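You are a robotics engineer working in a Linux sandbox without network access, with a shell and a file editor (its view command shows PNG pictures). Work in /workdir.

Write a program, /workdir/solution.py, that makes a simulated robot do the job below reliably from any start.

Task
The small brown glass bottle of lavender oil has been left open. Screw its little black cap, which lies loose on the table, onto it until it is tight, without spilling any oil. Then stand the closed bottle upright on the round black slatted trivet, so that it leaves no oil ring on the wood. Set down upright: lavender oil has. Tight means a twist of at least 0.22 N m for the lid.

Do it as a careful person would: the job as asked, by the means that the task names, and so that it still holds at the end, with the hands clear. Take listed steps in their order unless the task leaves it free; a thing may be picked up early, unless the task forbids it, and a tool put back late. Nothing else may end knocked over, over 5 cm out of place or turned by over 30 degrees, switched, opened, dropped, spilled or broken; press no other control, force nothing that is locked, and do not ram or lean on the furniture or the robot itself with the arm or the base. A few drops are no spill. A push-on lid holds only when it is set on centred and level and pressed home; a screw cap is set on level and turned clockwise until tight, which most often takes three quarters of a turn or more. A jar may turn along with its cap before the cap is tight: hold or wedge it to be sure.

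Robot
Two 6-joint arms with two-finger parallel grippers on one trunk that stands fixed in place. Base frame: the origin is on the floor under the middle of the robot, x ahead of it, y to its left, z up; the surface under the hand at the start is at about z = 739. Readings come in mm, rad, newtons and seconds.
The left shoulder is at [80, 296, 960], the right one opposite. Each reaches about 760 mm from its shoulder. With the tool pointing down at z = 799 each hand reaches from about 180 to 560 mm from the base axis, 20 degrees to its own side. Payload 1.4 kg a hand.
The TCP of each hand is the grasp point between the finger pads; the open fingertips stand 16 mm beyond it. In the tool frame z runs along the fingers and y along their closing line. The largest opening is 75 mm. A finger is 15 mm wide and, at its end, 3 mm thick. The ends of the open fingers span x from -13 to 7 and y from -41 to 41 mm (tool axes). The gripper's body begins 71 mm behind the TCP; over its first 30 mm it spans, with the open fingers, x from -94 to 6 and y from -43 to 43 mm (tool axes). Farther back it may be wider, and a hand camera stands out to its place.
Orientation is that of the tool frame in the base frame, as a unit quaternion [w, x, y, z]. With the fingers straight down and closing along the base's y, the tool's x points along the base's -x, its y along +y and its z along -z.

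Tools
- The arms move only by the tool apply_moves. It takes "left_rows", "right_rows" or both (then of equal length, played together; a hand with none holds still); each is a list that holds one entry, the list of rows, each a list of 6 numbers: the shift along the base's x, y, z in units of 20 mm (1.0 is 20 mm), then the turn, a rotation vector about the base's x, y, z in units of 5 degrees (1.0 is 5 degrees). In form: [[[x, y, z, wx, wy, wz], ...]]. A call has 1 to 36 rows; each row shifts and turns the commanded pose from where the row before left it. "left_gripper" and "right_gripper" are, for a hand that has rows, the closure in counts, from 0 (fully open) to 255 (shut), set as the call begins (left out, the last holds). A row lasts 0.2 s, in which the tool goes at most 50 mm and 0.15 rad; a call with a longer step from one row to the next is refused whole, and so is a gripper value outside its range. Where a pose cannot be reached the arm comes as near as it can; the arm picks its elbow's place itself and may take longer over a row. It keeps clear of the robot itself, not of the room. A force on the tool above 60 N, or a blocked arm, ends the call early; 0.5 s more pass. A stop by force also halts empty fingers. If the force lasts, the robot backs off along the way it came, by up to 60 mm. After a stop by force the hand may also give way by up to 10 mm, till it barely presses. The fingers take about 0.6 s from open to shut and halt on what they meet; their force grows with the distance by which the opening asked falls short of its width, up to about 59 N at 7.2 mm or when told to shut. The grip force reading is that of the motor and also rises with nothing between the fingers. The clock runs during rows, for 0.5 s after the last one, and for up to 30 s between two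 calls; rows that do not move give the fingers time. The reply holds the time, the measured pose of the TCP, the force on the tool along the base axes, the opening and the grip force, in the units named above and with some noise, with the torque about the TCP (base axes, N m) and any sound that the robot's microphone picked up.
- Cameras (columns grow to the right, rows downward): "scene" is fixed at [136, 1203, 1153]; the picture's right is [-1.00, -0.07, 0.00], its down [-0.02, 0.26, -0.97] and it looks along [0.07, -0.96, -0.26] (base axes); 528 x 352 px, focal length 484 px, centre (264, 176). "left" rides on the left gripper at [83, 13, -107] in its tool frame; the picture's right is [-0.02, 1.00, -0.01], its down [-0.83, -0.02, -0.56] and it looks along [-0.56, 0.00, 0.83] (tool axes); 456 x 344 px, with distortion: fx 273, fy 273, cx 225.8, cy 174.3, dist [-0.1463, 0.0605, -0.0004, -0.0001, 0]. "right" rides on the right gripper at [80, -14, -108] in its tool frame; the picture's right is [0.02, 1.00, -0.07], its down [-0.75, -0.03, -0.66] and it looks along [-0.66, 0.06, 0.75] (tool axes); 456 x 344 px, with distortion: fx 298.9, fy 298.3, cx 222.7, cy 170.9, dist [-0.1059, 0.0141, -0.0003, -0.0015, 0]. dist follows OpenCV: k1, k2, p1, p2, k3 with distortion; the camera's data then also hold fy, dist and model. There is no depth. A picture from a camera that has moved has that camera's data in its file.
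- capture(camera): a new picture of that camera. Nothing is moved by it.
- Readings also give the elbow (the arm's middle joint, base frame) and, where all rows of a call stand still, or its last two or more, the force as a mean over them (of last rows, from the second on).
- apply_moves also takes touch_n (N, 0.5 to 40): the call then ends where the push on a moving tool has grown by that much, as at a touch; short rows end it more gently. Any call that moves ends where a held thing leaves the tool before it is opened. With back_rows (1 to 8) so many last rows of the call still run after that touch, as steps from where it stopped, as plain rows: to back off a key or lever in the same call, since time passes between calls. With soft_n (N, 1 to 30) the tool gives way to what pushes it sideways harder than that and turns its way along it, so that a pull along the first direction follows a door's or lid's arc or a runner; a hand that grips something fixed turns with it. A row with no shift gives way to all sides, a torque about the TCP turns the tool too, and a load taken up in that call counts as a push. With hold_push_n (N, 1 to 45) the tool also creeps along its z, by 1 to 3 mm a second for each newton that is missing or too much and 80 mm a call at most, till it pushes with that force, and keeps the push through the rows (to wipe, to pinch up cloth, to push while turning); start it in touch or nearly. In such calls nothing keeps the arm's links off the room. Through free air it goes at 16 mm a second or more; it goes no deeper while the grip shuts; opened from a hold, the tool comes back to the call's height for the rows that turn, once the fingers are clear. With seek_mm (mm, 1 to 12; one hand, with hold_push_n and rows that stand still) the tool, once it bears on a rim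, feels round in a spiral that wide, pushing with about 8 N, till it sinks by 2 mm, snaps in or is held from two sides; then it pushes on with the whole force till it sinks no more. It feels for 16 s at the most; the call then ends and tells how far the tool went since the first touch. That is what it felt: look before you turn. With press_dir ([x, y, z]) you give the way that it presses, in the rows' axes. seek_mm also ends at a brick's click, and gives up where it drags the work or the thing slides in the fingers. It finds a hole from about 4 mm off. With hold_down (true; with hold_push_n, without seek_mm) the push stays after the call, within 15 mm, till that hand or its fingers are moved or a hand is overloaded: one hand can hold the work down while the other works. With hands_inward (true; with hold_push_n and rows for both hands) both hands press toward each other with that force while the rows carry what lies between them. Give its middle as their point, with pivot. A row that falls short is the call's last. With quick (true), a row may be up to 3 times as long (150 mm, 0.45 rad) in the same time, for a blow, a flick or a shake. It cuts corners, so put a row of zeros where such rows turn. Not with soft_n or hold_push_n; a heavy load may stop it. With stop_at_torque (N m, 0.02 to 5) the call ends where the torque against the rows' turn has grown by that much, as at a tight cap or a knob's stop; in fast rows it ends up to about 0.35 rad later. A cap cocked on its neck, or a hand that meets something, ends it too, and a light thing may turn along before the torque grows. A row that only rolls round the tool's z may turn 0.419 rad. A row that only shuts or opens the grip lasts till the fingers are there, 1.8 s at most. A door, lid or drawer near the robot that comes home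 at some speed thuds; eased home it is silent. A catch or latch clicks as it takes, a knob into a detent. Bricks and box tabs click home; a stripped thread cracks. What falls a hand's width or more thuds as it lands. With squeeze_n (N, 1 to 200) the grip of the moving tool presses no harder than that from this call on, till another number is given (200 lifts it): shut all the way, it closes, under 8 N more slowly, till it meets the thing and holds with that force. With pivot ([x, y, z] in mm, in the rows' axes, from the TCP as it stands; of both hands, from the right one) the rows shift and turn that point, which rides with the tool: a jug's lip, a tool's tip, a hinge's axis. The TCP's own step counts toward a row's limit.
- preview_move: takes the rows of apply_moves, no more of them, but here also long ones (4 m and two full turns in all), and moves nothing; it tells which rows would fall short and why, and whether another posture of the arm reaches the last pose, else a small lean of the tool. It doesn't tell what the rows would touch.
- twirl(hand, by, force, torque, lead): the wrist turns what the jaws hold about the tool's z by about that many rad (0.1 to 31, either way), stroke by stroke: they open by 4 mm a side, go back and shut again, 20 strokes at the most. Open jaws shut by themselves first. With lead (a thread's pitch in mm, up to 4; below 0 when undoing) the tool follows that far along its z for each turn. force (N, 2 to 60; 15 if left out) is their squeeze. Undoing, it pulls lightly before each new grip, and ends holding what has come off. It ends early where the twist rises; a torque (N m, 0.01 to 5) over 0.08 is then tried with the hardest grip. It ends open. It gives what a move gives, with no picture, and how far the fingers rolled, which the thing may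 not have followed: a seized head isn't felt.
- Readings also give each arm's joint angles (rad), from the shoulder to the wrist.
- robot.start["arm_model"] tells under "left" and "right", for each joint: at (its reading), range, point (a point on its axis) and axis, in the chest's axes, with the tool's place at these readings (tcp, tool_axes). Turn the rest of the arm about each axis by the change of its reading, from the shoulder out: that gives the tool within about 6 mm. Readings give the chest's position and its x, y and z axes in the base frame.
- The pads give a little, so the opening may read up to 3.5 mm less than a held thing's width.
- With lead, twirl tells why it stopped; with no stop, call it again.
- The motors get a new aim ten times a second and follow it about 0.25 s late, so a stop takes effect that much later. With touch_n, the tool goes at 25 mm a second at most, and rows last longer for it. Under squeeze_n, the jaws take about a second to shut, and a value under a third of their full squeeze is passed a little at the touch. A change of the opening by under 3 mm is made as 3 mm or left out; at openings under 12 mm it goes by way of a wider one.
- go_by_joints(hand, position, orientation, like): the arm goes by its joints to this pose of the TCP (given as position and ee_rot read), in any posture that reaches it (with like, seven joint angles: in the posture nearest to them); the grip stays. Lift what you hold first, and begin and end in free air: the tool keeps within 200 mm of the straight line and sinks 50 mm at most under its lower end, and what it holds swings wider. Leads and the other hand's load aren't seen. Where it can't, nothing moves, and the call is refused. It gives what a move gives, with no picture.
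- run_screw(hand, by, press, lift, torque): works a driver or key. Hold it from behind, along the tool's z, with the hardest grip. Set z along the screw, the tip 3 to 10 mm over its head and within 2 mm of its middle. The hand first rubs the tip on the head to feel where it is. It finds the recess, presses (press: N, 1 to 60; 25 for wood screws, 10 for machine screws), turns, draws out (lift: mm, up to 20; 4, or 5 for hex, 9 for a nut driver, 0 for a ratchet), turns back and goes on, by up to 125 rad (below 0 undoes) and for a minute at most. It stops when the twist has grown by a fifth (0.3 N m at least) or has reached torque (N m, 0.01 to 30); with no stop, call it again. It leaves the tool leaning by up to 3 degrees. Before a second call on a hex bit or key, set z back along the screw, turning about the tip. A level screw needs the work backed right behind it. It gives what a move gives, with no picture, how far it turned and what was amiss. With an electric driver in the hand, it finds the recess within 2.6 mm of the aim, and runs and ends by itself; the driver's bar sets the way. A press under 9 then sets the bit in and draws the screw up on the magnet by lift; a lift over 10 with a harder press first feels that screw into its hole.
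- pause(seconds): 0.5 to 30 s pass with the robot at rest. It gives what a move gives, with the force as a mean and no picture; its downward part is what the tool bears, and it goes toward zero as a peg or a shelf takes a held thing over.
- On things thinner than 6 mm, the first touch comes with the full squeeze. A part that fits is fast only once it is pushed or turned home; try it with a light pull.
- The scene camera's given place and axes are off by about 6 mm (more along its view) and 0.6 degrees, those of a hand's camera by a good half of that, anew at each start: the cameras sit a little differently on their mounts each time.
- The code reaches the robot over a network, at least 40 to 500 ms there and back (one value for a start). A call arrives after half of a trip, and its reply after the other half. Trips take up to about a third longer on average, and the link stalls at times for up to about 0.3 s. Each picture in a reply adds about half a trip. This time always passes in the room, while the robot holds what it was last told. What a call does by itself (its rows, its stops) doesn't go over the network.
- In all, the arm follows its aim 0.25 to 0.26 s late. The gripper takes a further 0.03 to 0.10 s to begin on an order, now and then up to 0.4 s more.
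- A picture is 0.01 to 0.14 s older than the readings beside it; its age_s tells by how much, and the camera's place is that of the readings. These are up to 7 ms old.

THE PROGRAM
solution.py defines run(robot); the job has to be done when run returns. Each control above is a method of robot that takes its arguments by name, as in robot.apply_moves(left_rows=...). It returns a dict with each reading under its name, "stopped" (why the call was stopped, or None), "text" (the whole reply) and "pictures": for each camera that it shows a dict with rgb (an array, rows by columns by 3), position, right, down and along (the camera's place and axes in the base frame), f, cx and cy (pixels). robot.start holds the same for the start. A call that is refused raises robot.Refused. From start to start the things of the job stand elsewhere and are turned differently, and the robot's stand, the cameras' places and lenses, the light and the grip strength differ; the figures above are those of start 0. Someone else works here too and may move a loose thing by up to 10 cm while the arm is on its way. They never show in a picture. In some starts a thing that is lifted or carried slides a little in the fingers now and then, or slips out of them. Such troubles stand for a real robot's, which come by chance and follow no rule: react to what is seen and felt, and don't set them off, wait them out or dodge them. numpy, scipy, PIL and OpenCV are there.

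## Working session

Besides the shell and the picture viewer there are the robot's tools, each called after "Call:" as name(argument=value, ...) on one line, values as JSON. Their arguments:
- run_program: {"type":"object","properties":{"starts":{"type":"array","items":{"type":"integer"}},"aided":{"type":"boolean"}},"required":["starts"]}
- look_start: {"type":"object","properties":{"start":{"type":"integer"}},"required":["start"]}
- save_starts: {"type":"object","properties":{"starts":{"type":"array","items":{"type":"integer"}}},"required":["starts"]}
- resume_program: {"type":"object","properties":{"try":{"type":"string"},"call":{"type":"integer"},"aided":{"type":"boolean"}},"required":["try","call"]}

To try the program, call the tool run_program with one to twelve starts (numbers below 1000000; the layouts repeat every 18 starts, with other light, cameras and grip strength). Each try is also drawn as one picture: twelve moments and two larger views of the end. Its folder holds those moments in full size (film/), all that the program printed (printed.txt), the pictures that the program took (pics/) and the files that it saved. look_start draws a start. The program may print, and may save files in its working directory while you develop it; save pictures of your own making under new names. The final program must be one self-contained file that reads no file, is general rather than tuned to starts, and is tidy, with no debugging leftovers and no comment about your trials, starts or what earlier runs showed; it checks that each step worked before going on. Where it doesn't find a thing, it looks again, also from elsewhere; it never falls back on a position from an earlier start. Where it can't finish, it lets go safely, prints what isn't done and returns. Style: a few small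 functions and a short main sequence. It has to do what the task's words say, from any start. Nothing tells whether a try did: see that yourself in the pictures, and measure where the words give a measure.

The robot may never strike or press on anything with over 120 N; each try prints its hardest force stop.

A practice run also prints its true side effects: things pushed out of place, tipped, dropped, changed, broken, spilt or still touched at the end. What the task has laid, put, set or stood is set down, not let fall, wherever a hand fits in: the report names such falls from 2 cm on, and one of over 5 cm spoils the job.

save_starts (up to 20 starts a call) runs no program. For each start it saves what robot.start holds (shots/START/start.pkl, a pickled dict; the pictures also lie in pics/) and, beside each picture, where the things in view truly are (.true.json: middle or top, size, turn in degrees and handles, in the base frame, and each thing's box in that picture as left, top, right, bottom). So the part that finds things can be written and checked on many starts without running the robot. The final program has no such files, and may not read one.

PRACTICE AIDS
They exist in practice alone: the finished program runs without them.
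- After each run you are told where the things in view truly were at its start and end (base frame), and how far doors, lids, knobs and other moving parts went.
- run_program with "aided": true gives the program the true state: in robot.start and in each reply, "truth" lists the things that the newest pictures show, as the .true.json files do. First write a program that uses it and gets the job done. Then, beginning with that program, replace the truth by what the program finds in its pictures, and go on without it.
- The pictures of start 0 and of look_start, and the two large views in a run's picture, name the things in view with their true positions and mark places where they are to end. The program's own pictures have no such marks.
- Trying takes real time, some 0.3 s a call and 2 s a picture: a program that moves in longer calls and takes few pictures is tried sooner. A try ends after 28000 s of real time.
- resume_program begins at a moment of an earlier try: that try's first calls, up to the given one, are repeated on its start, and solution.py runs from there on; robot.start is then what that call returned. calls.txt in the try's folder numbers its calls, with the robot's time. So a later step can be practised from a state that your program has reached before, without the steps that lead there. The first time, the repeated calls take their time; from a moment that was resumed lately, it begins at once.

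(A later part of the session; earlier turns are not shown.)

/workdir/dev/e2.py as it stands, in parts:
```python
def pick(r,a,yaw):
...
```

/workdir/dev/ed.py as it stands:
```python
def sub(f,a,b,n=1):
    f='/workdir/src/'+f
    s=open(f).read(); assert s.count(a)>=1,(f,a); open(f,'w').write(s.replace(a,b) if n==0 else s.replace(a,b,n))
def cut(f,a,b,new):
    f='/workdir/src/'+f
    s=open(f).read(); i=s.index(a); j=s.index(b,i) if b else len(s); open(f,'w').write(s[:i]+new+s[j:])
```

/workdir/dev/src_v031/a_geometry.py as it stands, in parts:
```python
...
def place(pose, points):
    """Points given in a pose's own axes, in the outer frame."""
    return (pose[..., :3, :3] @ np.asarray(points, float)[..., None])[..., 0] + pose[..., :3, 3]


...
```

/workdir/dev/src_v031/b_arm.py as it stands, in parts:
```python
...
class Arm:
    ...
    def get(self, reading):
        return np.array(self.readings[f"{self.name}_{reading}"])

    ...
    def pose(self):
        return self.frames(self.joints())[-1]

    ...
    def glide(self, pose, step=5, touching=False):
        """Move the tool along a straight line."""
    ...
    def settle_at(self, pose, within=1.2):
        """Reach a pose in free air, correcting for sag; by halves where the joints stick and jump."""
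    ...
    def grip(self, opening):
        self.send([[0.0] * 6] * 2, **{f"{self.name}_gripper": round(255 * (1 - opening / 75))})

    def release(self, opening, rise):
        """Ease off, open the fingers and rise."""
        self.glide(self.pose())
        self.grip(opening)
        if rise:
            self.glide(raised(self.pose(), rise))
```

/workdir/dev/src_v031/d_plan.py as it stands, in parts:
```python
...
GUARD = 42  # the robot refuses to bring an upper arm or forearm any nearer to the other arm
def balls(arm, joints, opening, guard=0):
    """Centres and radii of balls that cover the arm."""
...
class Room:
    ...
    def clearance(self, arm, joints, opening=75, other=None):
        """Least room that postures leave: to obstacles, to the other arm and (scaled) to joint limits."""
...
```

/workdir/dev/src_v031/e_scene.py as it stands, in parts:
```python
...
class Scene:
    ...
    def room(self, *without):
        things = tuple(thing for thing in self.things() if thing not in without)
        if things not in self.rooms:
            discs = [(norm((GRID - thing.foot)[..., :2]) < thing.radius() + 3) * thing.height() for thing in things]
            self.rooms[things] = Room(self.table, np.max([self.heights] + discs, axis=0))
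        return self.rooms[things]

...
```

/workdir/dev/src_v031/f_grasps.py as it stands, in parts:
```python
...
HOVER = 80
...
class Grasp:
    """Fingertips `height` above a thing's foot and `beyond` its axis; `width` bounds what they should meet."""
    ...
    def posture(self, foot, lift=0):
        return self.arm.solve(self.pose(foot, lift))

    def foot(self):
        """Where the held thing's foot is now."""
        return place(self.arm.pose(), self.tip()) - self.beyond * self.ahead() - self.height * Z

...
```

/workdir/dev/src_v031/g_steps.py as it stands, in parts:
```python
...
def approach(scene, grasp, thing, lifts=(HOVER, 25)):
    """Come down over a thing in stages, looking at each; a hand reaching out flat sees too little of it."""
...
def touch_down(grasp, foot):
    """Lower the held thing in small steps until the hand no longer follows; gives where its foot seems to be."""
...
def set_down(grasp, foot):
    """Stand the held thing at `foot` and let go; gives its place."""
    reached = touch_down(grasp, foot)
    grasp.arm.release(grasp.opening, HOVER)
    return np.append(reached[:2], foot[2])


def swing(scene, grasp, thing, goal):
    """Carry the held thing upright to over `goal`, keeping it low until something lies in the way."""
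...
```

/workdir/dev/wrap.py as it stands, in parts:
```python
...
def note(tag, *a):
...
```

```bash
cd /workdir && cat src/e_scene.py src/f_grasps.py
```

```text
# ---------------------------------------------------------------- looking around

SEARCH_SPOTS = ([(340, 250), (500, 100), (280, 20)], [(620, 300), (650, 0), (260, 380)])
TABLE_SPOTS = [np.array([x, y, TABLE]) for x in range(200, 761, 80) for y in range(-480, 481, 80)]


class Scene:
    """The robot's arms, what their cameras have shown, and how far the job has got."""

    def __init__(self, robot):
        readings = dict(robot.start)
        self.robot, self.arms = robot, [Arm(robot, readings, name) for name in ("left", "right")]
        self.tight = False
        self.forget()
        self.views += [View(arm, robot.start["pictures"][arm.name]) for arm in self.arms]

    def forget(self):
        self.cap = self.bottle = self.trivet = None
        self.table, self.heights, self.views, self.landmarks, self.rooms = TABLE, TALL, [], [], {}

    def other(self, arm):
        return self.arms[arm is self.arms[0]]

    def things(self):
        return [thing for thing in (self.cap, self.bottle, self.trivet) if thing]

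    def put(self, thing, foot):
        """Note a thing's new place; its earlier sightings stay in use as a landmark."""
        self.landmarks.append(replace(thing, foot=foot, sightings=()))
        setattr(self, thing.name, self.landmarks[-1])

    def room(self, *without):
        things = tuple(thing for thing in self.things() if thing not in without)
        if things not in self.rooms:
            discs = [(norm((GRID - thing.foot)[..., :2]) < thing.radius() + 3) * thing.height() for thing in things]
            self.rooms[things] = Room(self.table, np.max([self.heights] + discs, axis=0))
        return self.rooms[things]

    def capture(self, arm):
        self.views.append(View(arm, self.robot.capture(camera=arm.name)["pictures"][arm.name]))
        return self.views[-1]

    def go(self, arm, posture):
        travel(arm, self.other(arm), self.room(), posture)

    def park(self, arm):
        self.go(arm, rest_posture(arm))


def look_from_above(scene, arm, targets):
    for x, y in targets:
        taken = [view.joints for view in scene.views if view.arm is arm]
        posture = viewpoint(arm, scene.other(arm), scene.room(), np.array([x, y, TABLE]), taken)
        if posture is not None:
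            scene.go(arm, posture)
            scene.capture(arm)
    scene.park(arm)


def find_things(views):
    """Search the pictures for the trivet and the bottle, and for the cap unless it is on the bottle."""
    cap, opened, capped, trivet = things = [replace(kind) for kind in (CAP, OPEN_BOTTLE, CAPPED_BOTTLE, TRIVET)]
    support = {thing: locate(thing, views, TABLE_SPOTS, 45) for thing in things}
    note("support", np.array(list(support.values())))
    return [cap, opened, trivet] if support[opened] > support[capped] else [capped, trivet]


def survey(scene):
    """Find the things, and learn from their sightings how far the arms' readings are off."""
    for arm in scene.arms:
        scene.park(arm)
        arm.grip(75)
    for spots in SEARCH_SPOTS:
        for arm in scene.arms:
            look_from_above(scene, arm, np.multiply(spots, [1, arm.side]))
        likely = [thing.foot[:2] for thing in find_things(scene.views) if thing.sightings]
        for arm in scene.arms:
            look_from_above(scene, arm, 2 * likely)
        things = find_things(scene.views)
        missing = [thing.name for thing in things if len(thing.sightings) < 3]
        if not missing:
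            break
    else:
        raise Setback(f"the {' and the '.join(missing)} can't be seen standing on the table")
    for reach in (45, 5):
        for thing in things:
            if not locate(thing, scene.views, [thing.foot], reach):
                raise Setback(f"the sightings of the {thing.name} don't agree")
        calibrate(scene.arms, scene.views, things)
    for thing in things:
        setattr(scene, thing.name, thing)
    scene.landmarks, scene.table = things, things[0].foot[2]
    scene.heights = height_map(scene.views, scene.table, things)


def recheck(scene, view, thing):
    """Make sure that the thing is still there; the sighting sharpens the calibration."""
    seen = sight(view, thing, [thing.foot], 15)
    note("recheck", scene, view.arm, thing, seen)
    if seen.score < .7 * thing.sure or norm(seen.foot - thing.foot) > 15:
        raise Setback(f"the {thing.name} isn't where it was")
    thing.sightings += (seen,)
    calibrate(scene.arms, scene.views, scene.landmarks)


# ---------------------------------------------------------------- choosing grasps

YAWS = np.arange(0, 360, 10)
WORK_SPOTS = np.array([(x, y, 0) for x in range(230, 621, 30) for y in range(-180, 181, 30)])
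HOVER = 80
RIM = OPEN_BOTTLE.height()
HALF_STROKE = 20  # degrees
HOOK_TILT = 15  # degrees
ROOMY, CRAMPED = 20, -5  # obstacles are reckoned larger than they are, so a slight overlap is still free


@dataclass
class Grasp:
    """Fingertips `height` above a thing's foot and `beyond` its axis; `width` bounds what they should meet."""
    pitch: float
    height: float
    opening: float
    width: tuple
    arm: Arm = None
    yaw: float = 0
    beyond: float = 0

    def tip(self):
        return np.array([np.interp(self.pitch, (75, 100), (-7.5, -1)), 0, 16.5])

    def ahead(self):
        return turn(Z, self.yaw) @ X

    def pose(self, foot, lift=0):
        return raised(hand_pose(foot + self.beyond * self.ahead(), self.yaw, self.pitch, self.tip()), self.height + lift)

    def posture(self, foot, lift=0):
        return self.arm.solve(self.pose(foot, lift))

    def foot(self):
        """Where the held thing's foot is now."""
        return place(self.arm.pose(), self.tip()) - self.beyond * self.ahead() - self.height * Z

    def lookout(self, foot):
        """The place nearest to `foot` where the robot's beam isn't in the camera's way."""
        return foot + X * max(0, 165 - place(self.pose(foot), EYE)[0])

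    def holds(self):
        return self.width[0] < self.arm.get("opening") < self.width[1]

    def ease(self, room, foot, lifts=(0, 40, HOVER)):
        return room.clearance(self.arm, np.array([self.posture(foot, lift) for lift in lifts]), self.opening).min(axis=0)

    def sweep(self, foot, lifts=(0, 40, HOVER)):
        centres, radii = zip(*(balls(self.arm, self.posture(foot, lift), self.opening, GUARD) for lift in lifts))
        return np.hstack(centres), np.hstack(radii)


HOLDING = [Grasp(40, 32, 75, (27, 35)), Grasp(52, 27, 75, (27, 35))]
PICKING = Grasp(73, 3, 48, (20, 26))
TURNING = replace(PICKING, opening=34)
CARRYING = {"bottle": [Grasp(75, 34, 62, (27, 35)), Grasp(75, 68, 55, (14, 26))], "cap": [Grasp(75, 8, 55, (20, 26))]}


def weakest(*margins):
    """The least of several margins, as far as it matters, with their mean to break ties."""
    margins = np.minimum(np.broadcast_arrays(*margins), 2 * ROOMY)
    return np.minimum(margins.min(axis=0), ROOMY) + margins.mean(axis=0) / 20


def gaps_between(first, second):
    """The gap between each posture of one sweep and each of another."""
    (one, sizes), (two, radii) = first, second
    spans = cdist(one.reshape(-1, 3), two.reshape(-1, 3)).reshape(one.shape[:2] + two.shape[:2])
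    return ((spans - radii).min(axis=3) - sizes[:, None]).min(axis=1)


def standing(foot, heights, radius):
    """Balls that cover a round thing, in the form of a sweep."""
    return foot + np.outer(heights, Z)[None], np.full(len(heights), radius)


def plan_station(scene, foot, cap_foot):
    """How best to hold the bottle at `foot`, pick the cap if given and turn it: (room left, the three grasps)."""
    room, plans = scene.room(scene.bottle, scene.cap), []
    for holder, holding in product(scene.arms, HOLDING):
        hold = replace(holding, arm=holder, yaw=YAWS)
        pick, work = (replace(grasp, arm=scene.other(holder), yaw=YAWS) for grasp in (PICKING, TURNING))
        held = replace(hold, opening=hold.width[1]).sweep(foot, [0])
        stroke = weakest(work.ease(room, foot, (RIM - 25, RIM + 25)),
                         gaps_between(held, work.sweep(foot, (RIM - 14, RIM + 15))) + 5)
        stroke = ndimage.minimum_filter1d(stroke, HALF_STROKE // 5 + 1, mode="wrap")
        hook = replace(work, pitch=work.pitch - HOOK_TILT).ease(room, foot, (RIM - 12, RIM + 15))
        picks = np.full(stroke.shape, ROOMY)
        if cap_foot is not None:
            reach = pick.sweep(cap_foot)
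            picks = weakest(pick.ease(room, cap_foot), gaps_between(standing(foot, [15, 40, 65], 18), reach),
                            gaps_between(held, reach), gaps_between(hold.sweep(foot), standing(cap_foot, [9], 18)))
        score = weakest(hold.ease(room, foot)[:, None], picks.max(axis=1)[:, None], stroke, hook)
        i, k = np.unravel_index(score.argmax(), score.shape)
        yaws = YAWS[[i, picks[i].argmax(), k]]
        plans.append((score[i, k], *(replace(grasp, yaw=yaw) for grasp, yaw in zip((hold, pick, work), yaws))))
    return max(plans, key=lambda plan: plan[0])


def plan_carry(scene, thing, goal):
    """How best to carry a thing to `goal`, rather gripped deep and steeply: (room left, the grasp, its last yaw)."""
    feet, plans = np.linspace(thing.foot, goal, 9), []
    for arm, carrying, pitch in product(scene.arms, CARRYING[thing.name], (60, 75, 90, 105, 120, 135, 140)):
        x, y, _ = (feet[[0, -1]] - arm.foot[:3, 3]).T
        yaws = np.linspace(*np.degrees(np.arctan2(y, x)), len(feet)) + YAWS[:, None]
        grasp = replace(carrying, arm=arm, yaw=yaws, pitch=pitch)
        score = weakest(*grasp.ease(scene.room(thing), feet).T)
        score -= np.maximum(score, 0) * (abs(pitch - 75) + grasp.height) / 150
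        plans.append((score.max(), replace(grasp, yaw=yaws[score.argmax(), 0]), yaws[score.argmax(), -1]))
    return max(plans, key=lambda plan: plan[0])


def best_spot(scene, thing, room_at):
    """The free spot that leaves the hands most room, rather a short, low way off; None if the thing may stay."""
    room, best, spot = scene.room(thing), room_at(thing.foot) + 8, None
    for there in sorted(WORK_SPOTS + scene.table * Z, key=lambda there: norm(there - thing.foot)):
        cost = norm(there - thing.foot) / 100 + room.highest_between(thing.foot, there) / 3
        if ROOMY - cost > best and not room.highest_between(there, there):
            score = room_at(there) - cost
            if score > best:
                score += 4 * min(plan_carry(scene, thing, there)[0], 0)
            if score > best:
                best, spot = score, there
    return spot


def room_for_bottle(scene, foot):
    """The room left with the bottle at `foot`; it counts for less if the cap would have to be moved too."""
    room_left = plan_station(scene, foot, None)[0]
    if scene.cap and room_left > CRAMPED:
        return max(plan_station(scene, foot, scene.cap.foot)[0], room_left - 8)
    return room_left - 8
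```

```bash
cd /workdir && cat src/g_steps.py
```

```text
# ---------------------------------------------------------------- handling

TIGHT = .42  # N m as read, well over what is asked because joint friction may make up part of it
TIGHT_WHEN_SLIPPING = .28
TURN_STEP, MOST_TURN = 5, 1000  # degrees
HOOK_OFFSETS = [(0, 0), (0, 4), (0, -4), (5, 0), (-5, 0), (5, 4), (5, -4), (-5, 4), (-5, -4)]


def approach(scene, grasp, thing, lifts=(HOVER, 25)):
    """Come down over a thing in stages, looking at each; a hand reaching out flat sees too little of it."""
    grasp.arm.grip(grasp.opening)
    scene.go(grasp.arm, grasp.posture(thing.foot, lifts[0]))
    for lift in lifts:
        grasp.arm.settle_at(grasp.pose(thing.foot, lift))
        if grasp.pitch <= 120:
            recheck(scene, scene.capture(grasp.arm), thing)


def check_hold(grasp, name):
    if not grasp.holds():
        raise Setback(f"the {grasp.arm.name} hand has no hold of the {name}")


def squeeze(grasp, name):
    grasp.arm.grip(0)
    check_hold(grasp, name)


def take(scene, grasp, thing):
    """Grip a thing; gives the grasp as it came out."""
    approach(scene, grasp, thing)
    grasp.arm.settle_at(grasp.pose(thing.foot, 6))
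    grasp.arm.settle_at(grasp.pose(thing.foot), within=4)
    miss = grasp.foot() - thing.foot
    squeeze(grasp, thing.name)
    note("took", scene, grasp.arm, thing)
    return replace(grasp, height=grasp.height + miss[2], beyond=miss @ grasp.ahead())


def touch_down(grasp, foot):
    """Lower the held thing in small steps until the hand no longer follows; gives where its foot seems to be."""
    grasp.arm.settle_at(grasp.pose(foot, 15))
    for lift in np.arange(8, -16, -2.5):
        grasp.arm.glide(grasp.pose(foot, lift), touching=True)
        if grasp.foot()[2] - foot[2] - lift > 5:
            break
    note("down", lift, grasp.foot() - foot)
    return grasp.foot()


def set_down(grasp, foot):
    """Stand the held thing at `foot` and let go; gives its place."""
    reached = touch_down(grasp, foot)
    grasp.arm.release(grasp.opening, HOVER)
    return np.append(reached[:2], foot[2])


def swing(scene, grasp, thing, goal):
    """Carry the held thing upright to over `goal`, keeping it low until something lies in the way."""
    x, y, _ = grasp.arm.pose()[:3, 1] @ turn(Z, grasp.yaw)
    yaws = grasp.yaw + np.linspace(np.degrees(np.arctan2(x, -y)), 0, 25)
    feet = np.linspace(grasp.foot(), goal, 25) * [1, 1, 0] + thing.foot * Z
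    lifts = [12 + 1.5 * scene.room(thing).highest_between(feet[0], foot + feet[1] - feet[0]) for foot in feet]
    for i in range(25):
        if i % 8 == 0 or lifts[i - 1] < lifts[i + 1]:
            grasp.arm.glide(replace(grasp, yaw=yaws[i]).pose(feet[i], lifts[i]))
            check_hold(grasp, thing.name)


def carry(scene, thing, goal, aim=None):
    """Take a thing to `goal`, where `aim` may refine the place; gives the arm used and the place."""
    room_left, grasp, yaw = plan_carry(scene, thing, goal)
    note("carry", room_left, grasp, grasp.height, round(yaw), goal)
    if room_left < CRAMPED:
        raise Setback(f"no hand has room to carry the {thing.name}")
    grasp = take(scene, grasp, thing)
    arriving = replace(grasp, yaw=yaw)
    try:
        swing(scene, arriving, thing, arriving.lookout(goal))
        return grasp.arm, set_down(arriving, aim(scene, grasp.arm) if aim else np.append(goal[:2], thing.foot[2]))
    except Setback:
        if grasp.holds():
            swing(scene, grasp, thing, thing.foot)
            set_down(grasp, thing.foot)
        raise


def make_room(scene, thing, room_at):
    spot = best_spot(scene, thing, room_at)
    if spot is not None:
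        arm, foot = carry(scene, thing, spot)
        scene.put(thing, foot)
        look_from_above(scene, arm, [foot[:2]])
        recheck(scene, scene.views[-1], scene.landmarks[-1])


def hook(work, mouth):
    """Dip the tilted cap's low lip beside the neck, draw it against the neck and level it; true if it sank on."""
    arm, tilted, ahead = work.arm, replace(work, pitch=work.pitch - HOOK_TILT), work.ahead()
    arm.settle_at(tilted.pose(mouth - 5 * ahead, 10))
    note("hook", None, arm, mouth)
    arm.glide(tilted.pose(mouth - 5 * ahead, -10), step=2, touching=True)
    arm.glide(tilted.pose(mouth + 6 * ahead, -10), step=1, touching=True)
    arm.glide(work.pose(mouth + 6 * ahead, -12), step=2.4, touching=True)
    arm.glide(work.pose(mouth, -20), step=2, touching=True)
    note("sank", work.foot() - mouth)
    return work.foot()[2] < mouth[2] - 5.5


def seat(work, foot):
    """Feel for the rim, as the cap may have slid in the fingers, then hook the cap over the neck."""
    rim = foot + RIM * Z - 8 * work.ahead()
    work.height += (touch_down(work, rim) - rim)[2]
    for ahead, aside in HOOK_OFFSETS:
        mouth = foot + turn(Z, work.yaw) @ [ahead, aside, RIM]
        work.arm.glide(work.pose(mouth - 5 * work.ahead(), 15), step=3)
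        check_hold(work, "cap")
        if hook(work, mouth):
            return
    raise Setback("the cap won't go onto the neck")


def put_cap_on(scene, pick, work):
    """Pick up the cap and seat it on the neck; gives the grasp that holds it there."""
    pick = take(scene, pick, scene.cap)
    arm, work = pick.arm, replace(work, height=pick.height, beyond=pick.beyond)
    try:
        arm.glide(pick.pose(scene.cap.foot, HOVER))
        scene.go(arm, work.posture(scene.bottle.foot, RIM + 30))
        check_hold(work, "cap")
        seat(work, scene.bottle.foot)
    except Setback:
        if pick.holds():
            arm.glide(raised(arm.pose(), 30))
            scene.go(arm, pick.posture(scene.cap.foot, HOVER))
            set_down(pick, scene.cap.foot)
        raise
    scene.cap = None
    return work


def tighten(work, holder):
    """Turn the cap clockwise, stroke by stroke, until both hands feel the twist between them."""
    arm, lip, offset, twists = work.arm, work.foot(), 0, [0, 0, 0]
    for _ in range(MOST_TURN // TURN_STEP):
        if offset <= -HALF_STROKE or not work.holds():
            offset, work.height = HALF_STROKE, TURNING.height
            arm.release(work.opening, 0)
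            arm.settle_at(replace(work, yaw=work.yaw + offset).pose(lip))
            squeeze(work, "cap")
        offset -= TURN_STEP
        arm.glide(replace(work, yaw=work.yaw + offset).pose(lip, -6), touching=True)
        twists.append((arm.get("moment") - holder.get("moment"))[2] / 2)
        if twists[-1] > TIGHT or min(twists[-4:]) > TIGHT_WHEN_SLIPPING:
            note("twists", twists)
            return
    note("twists", twists)
    raise Setback("the cap turns without getting tight")


def arrange(scene):
    """Move the bottle, then the cap, if that gives the hands more room; gives the grasps to hold, pick and turn."""
    make_room(scene, scene.bottle, lambda foot: room_for_bottle(scene, foot))
    if scene.cap:
        make_room(scene, scene.cap, lambda foot: plan_station(scene, scene.bottle.foot, foot)[0])
    room_left, *grasps = plan_station(scene, scene.bottle.foot, scene.cap and scene.cap.foot)
    note("station", room_left, *grasps)
    if room_left < CRAMPED:
        raise Setback("the hands have no room to work on the bottle")
    return grasps


def close_bottle(scene):
    hold, pick, work = arrange(scene)
    approach(scene, replace(work, opening=75), scene.bottle, (RIM + 35, RIM + 10))
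    scene.park(work.arm)
    hold = take(scene, hold, scene.bottle)
    if scene.cap:
        work = put_cap_on(scene, pick, work)
    else:
        work.arm.grip(work.opening)
        scene.go(work.arm, work.posture(scene.bottle.foot, RIM + 25))
        for lift in (RIM + 10, RIM - 12):
            work.arm.settle_at(work.pose(scene.bottle.foot, lift))
    tighten(work, hold.arm)
    scene.tight = True
    work.arm.release(work.opening, 35)
    scene.park(work.arm)
    scene.put(CAPPED_BOTTLE, np.append(hold.foot()[:2], scene.bottle.foot[2]))
    hold.arm.release(hold.opening, HOVER)
    scene.park(hold.arm)


def gap_between_slats(scene, arm):
    """The place near the trivet's middle where the bottle rests on two slats."""
    recheck(scene, scene.capture(arm), scene.trivet)
    waves = stripes(scene.views[-1], scene.trivet, scene.trivet.foot)
    best = abs(waves).argmax()
    return scene.trivet.foot + 18 * Z - np.angle(waves[best]) * WAVES[best] / norm(WAVES[best])**2


def stand_on_trivet(scene):
    arm, foot = carry(scene, scene.bottle, scene.trivet.foot + 18 * Z, gap_between_slats)
    if not cap_shows_over_slats(scene.capture(arm), foot + scene.bottle.height() * Z):
        raise Setback("the bottle can't be seen standing on the trivet")
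    scene.park(arm)


def let_go(scene):
    """Open the hands and take them clear, the upper one first."""
    for arm in sorted(scene.arms, key=lambda arm: -arm.pose()[2, 3]):
        rise = scene.table + 135 - arm.pose()[2, 3]
        if rise > 0:
            arm.release(min(arm.get("opening") + 20, 75), rise)
        scene.park(arm)


def run(robot):
    scene = Scene(robot)
    for _ in range(6):
        try:
            survey(scene)
            note("survey", scene)
            if not scene.tight:
                close_bottle(scene)
            stand_on_trivet(scene)
            print("Done: the bottle is closed tight and stands on the trivet.")
            return
        except (Setback, robot.Refused) as trouble:
            print(f"Setback: {trouble}.")
            note("SETBACK", trouble)
            with suppress(Setback, robot.Refused):
                let_go(scene)
            scene.forget()
    print(f"Not done: the cap {'is' if scene.tight else 'is not'} screwed tight; the bottle isn't seen on the trivet.")
```

```bash
cd /workdir; cat dev/ed.py dev/ns.py dev/nt.sh; ls runs | tail -20
```

```text
def sub(f,a,b,n=1):
    f='/workdir/src/'+f
    s=open(f).read(); assert s.count(a)>=1,(f,a); open(f,'w').write(s.replace(a,b) if n==0 else s.replace(a,b,n))
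def cut(f,a,b,new):
    f='/workdir/src/'+f
    s=open(f).read(); i=s.index(a); j=s.index(b,i) if b else len(s); open(f,'w').write(s[:i]+new+s[j:])
import sys,glob,re
for r in sorted(glob.glob('/workdir/runs/'+sys.argv[1])):
    o=[]; low=[]
    for l in open(r+'/notes.txt'):
        w=re.sub(r'[\[\]]',' ',l).split()
        if len(w)<2: continue
        if w[0]=='!!': o.append('!'+w[1]) if not o or o[-1][0]!='!' else 0
        elif w[1]=='station': o.append(f'st{w[2]}{w[3]}{w[4]}')
        elif w[1]=='down': o.append('d'+w[5])
        elif w[1]=='sank': o.append('S'+w[4])
        elif w[1]=='twists': o.append(f'T{w[2]}/{w[5]}/'+','.join(w[-3:]))
        elif w[1]=='top': o.append(f'top{float(w[3])-float(w[2]):.2f}')
        elif w[1]=='SETBACK': o.append(f'SETBACK@{w[0]}')
        elif w[1]=='support': o.append('sup'+','.join(w[2:]))
        elif w[1]=='recheck' and float(w[4])<{'cap':.75,'bottle':.65,'trivet':.45}[w[3]]: o.append(f'{w[3]}{w[4]}@{w[0]}')
    print(r.split('start')[1],*o)
# compact notes: nt.sh run_glob
for r in /workdir/runs/$1; do echo "== ${r##*/}"; grep -v -E 'recheck . (bottle|cap) (1|0\.[89])' $r/notes.txt | sed -E 's/ +/ /g; s/\[ /[/g' | awk '/^!!/{if(n++>1)next}1' | cut -c1-${2:-170}; done
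028_start131
028_start132
028_start134
028_start138
028_start139
028_start140
028_start141
028_start142
028_start179
029_start126
030_start126
031_start136
031_start138
031_start143
031_start145
031_start146
031_start147
031_start148
031_start151
032_start108
```

```bash
cd /workdir/dev && python - <<'E'
from ed import *
cut('g_steps.py','def set_down(','def swing(','''def set_down(grasp, foot):
    """Feel for the surface, stand the held thing at `foot` and let go; gives its place."""
    felt = np.append(foot[:2], touch_down(grasp, foot)[2])
    grasp.arm.settle_at(grasp.pose(felt, 5))
    grasp.arm.glide(grasp.pose(felt, -2), step=2, touching=True)
    reached = grasp.foot()
    note("set", reached - foot)
    grasp.arm.release(grasp.opening, HOVER)
    return np.append(reached[:2], foot[2])


''')
sub('b_arm.py','''        """Ease off, open the fingers and rise."""
        self.glide(self.pose())
        self.grip(opening)
''','''        """Ease off, part the fingers gently, open them and rise."""
        self.glide(self.pose())
        if opening > self.get("opening") + 15:
            self.grip(self.get("opening") + 5)
        self.grip(opening)
''')
E
cd /workdir; grep -n "HOVER" src/*.py; cat dev/t8.py
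```

```text
src/f_grasps.py:7:HOVER = 80
src/f_grasps.py:48:    def ease(self, room, foot, lifts=(0, 40, HOVER)):
src/f_grasps.py:51:    def sweep(self, foot, lifts=(0, 40, HOVER)):
src/g_steps.py:11:def approach(scene, grasp, thing, lifts=(HOVER, 25)):
src/g_steps.py:60:    grasp.arm.release(grasp.opening, HOVER)
src/g_steps.py:134:        arm.glide(pick.pose(scene.cap.foot, HOVER))
src/g_steps.py:141:            scene.go(arm, pick.posture(scene.cap.foot, HOVER))
src/g_steps.py:196:    hold.arm.release(hold.opening, HOVER)
from t14 import *
import copy
def d(p): return f'{p[0]:.0f} '+p[1].arm.name[0]+f' p{p[1].pitch}h{p[1].height} '+' '.join(f'{getattr(g,"yaw",g):.0f}' for g in p[1:])
def dry(S):
    o=[]
    def mr(t,f):
        s=best_spot(S,t,f)
        if s is not None: o.append(f'{t.name}->{s[:2]} '+d(plan_carry(S,t,s))); S.put(t,s)

    mr(S.bottle,lambda f:room_for_bottle(S,f))
    mr(S.cap,lambda f:plan_station(S,S.bottle.foot,f)[0])
    a,b=plan_station(S,S.bottle.foot,S.cap.foot),plan_carry(S,S.bottle,S.trivet.foot+18*Z)
    return min(a[0],b[0]),' | '.join(o+['station '+d(a),'carry '+d(b)])
if __name__=='__main__':
  for run in SC:
    if sys.argv[1:] and str(int(run[9:])%18) not in sys.argv[1:]: continue
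    S=copy.deepcopy(SC[run]); t0=time.time()
    print(int(run[9:])%18,S.cap.foot[:2].round(),S.bottle.foot[:2].round(),dry(S)[1],round(time.time()-t0))
```

```bash
cd /workdir/dev && python - <<'E'
from ed import *
sub('f_grasps.py','HOVER = 80\n','')
sub('f_grasps.py','''    width: tuple
    arm: Arm = None''','''    width: tuple
    hover: float = 80
    arm: Arm = None''')
cut('f_grasps.py','    def ease(','HOLDING =','''    def descent(self, foot, lifts=None):
        return np.array([self.posture(foot, lift) for lift in lifts or np.linspace(0, self.hover, 3)])

    def ease(self, room, foot, lifts=None):
        return room.clearance(self.arm, self.descent(foot, lifts), self.opening).min(axis=0)

    def sweep(self, foot, lifts=None):
        centres, radii = zip(*(balls(self.arm, posture, self.opening, GUARD) for posture in self.descent(foot, lifts)))
        return np.hstack(centres), np.hstack(radii)


''')
sub('f_grasps.py','"cap": [Grasp(75, 8, 55, (20, 26))]}','\n            "cap": [Grasp(75, 8, 55, (20, 26), hover=45)]}')
sub('f_grasps.py','(14, 26))], \n','(14, 26))],\n')
sub('g_steps.py','def approach(scene, grasp, thing, lifts=(HOVER, 25)):','def approach(scene, grasp, thing, lifts):')
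sub('g_steps.py','    approach(scene, grasp, thing)\n','    approach(scene, grasp, thing, (grasp.hover, 25))\n')
sub('g_steps.py','grasp.arm.release(grasp.opening, HOVER)','grasp.arm.release(grasp.opening, grasp.hover)')
sub('g_steps.py','scene.cap.foot, HOVER','scene.cap.foot, pick.hover',0)
sub('g_steps.py','hold.opening, HOVER','hold.opening, hold.hover')
E
cd /workdir; bash dev/build.sh dev/wrap.py; cd dev; python t8.py 17 1
```

```text
1 [200. -81.] [ 450. -173.] bottle->[290. -30.] 10 r p75h34 318 350 | station 10 l p40h32 250 140 130 | carry 17 l p75h34 235 274 33
17 [685.  24.] [589.  81.] bottle->[440. -30.] 4 l p120h34 167 149 | cap->[560. -60.] 10 l p140h8 156 144 | station 10 l p52h27 250 90 120 | carry 10 r p75h34 115 76 33
17 [687.  23.] [591.  80.] bottle->[440. -30.] 4 l p120h34 167 149 | cap->[560. -60.] 3 l p140h8 156 144 | station 10 l p52h27 250 90 120 | carry 10 r p75h34 115 75 33
17 [685.  22.] [589.  79.] bottle->[440. -30.] 5 l p120h34 167 149 | cap->[560. -60.] 4 l p140h8 156 144 | station 10 l p52h27 250 90 120 | carry 12 r p75h34 115 75 34
```

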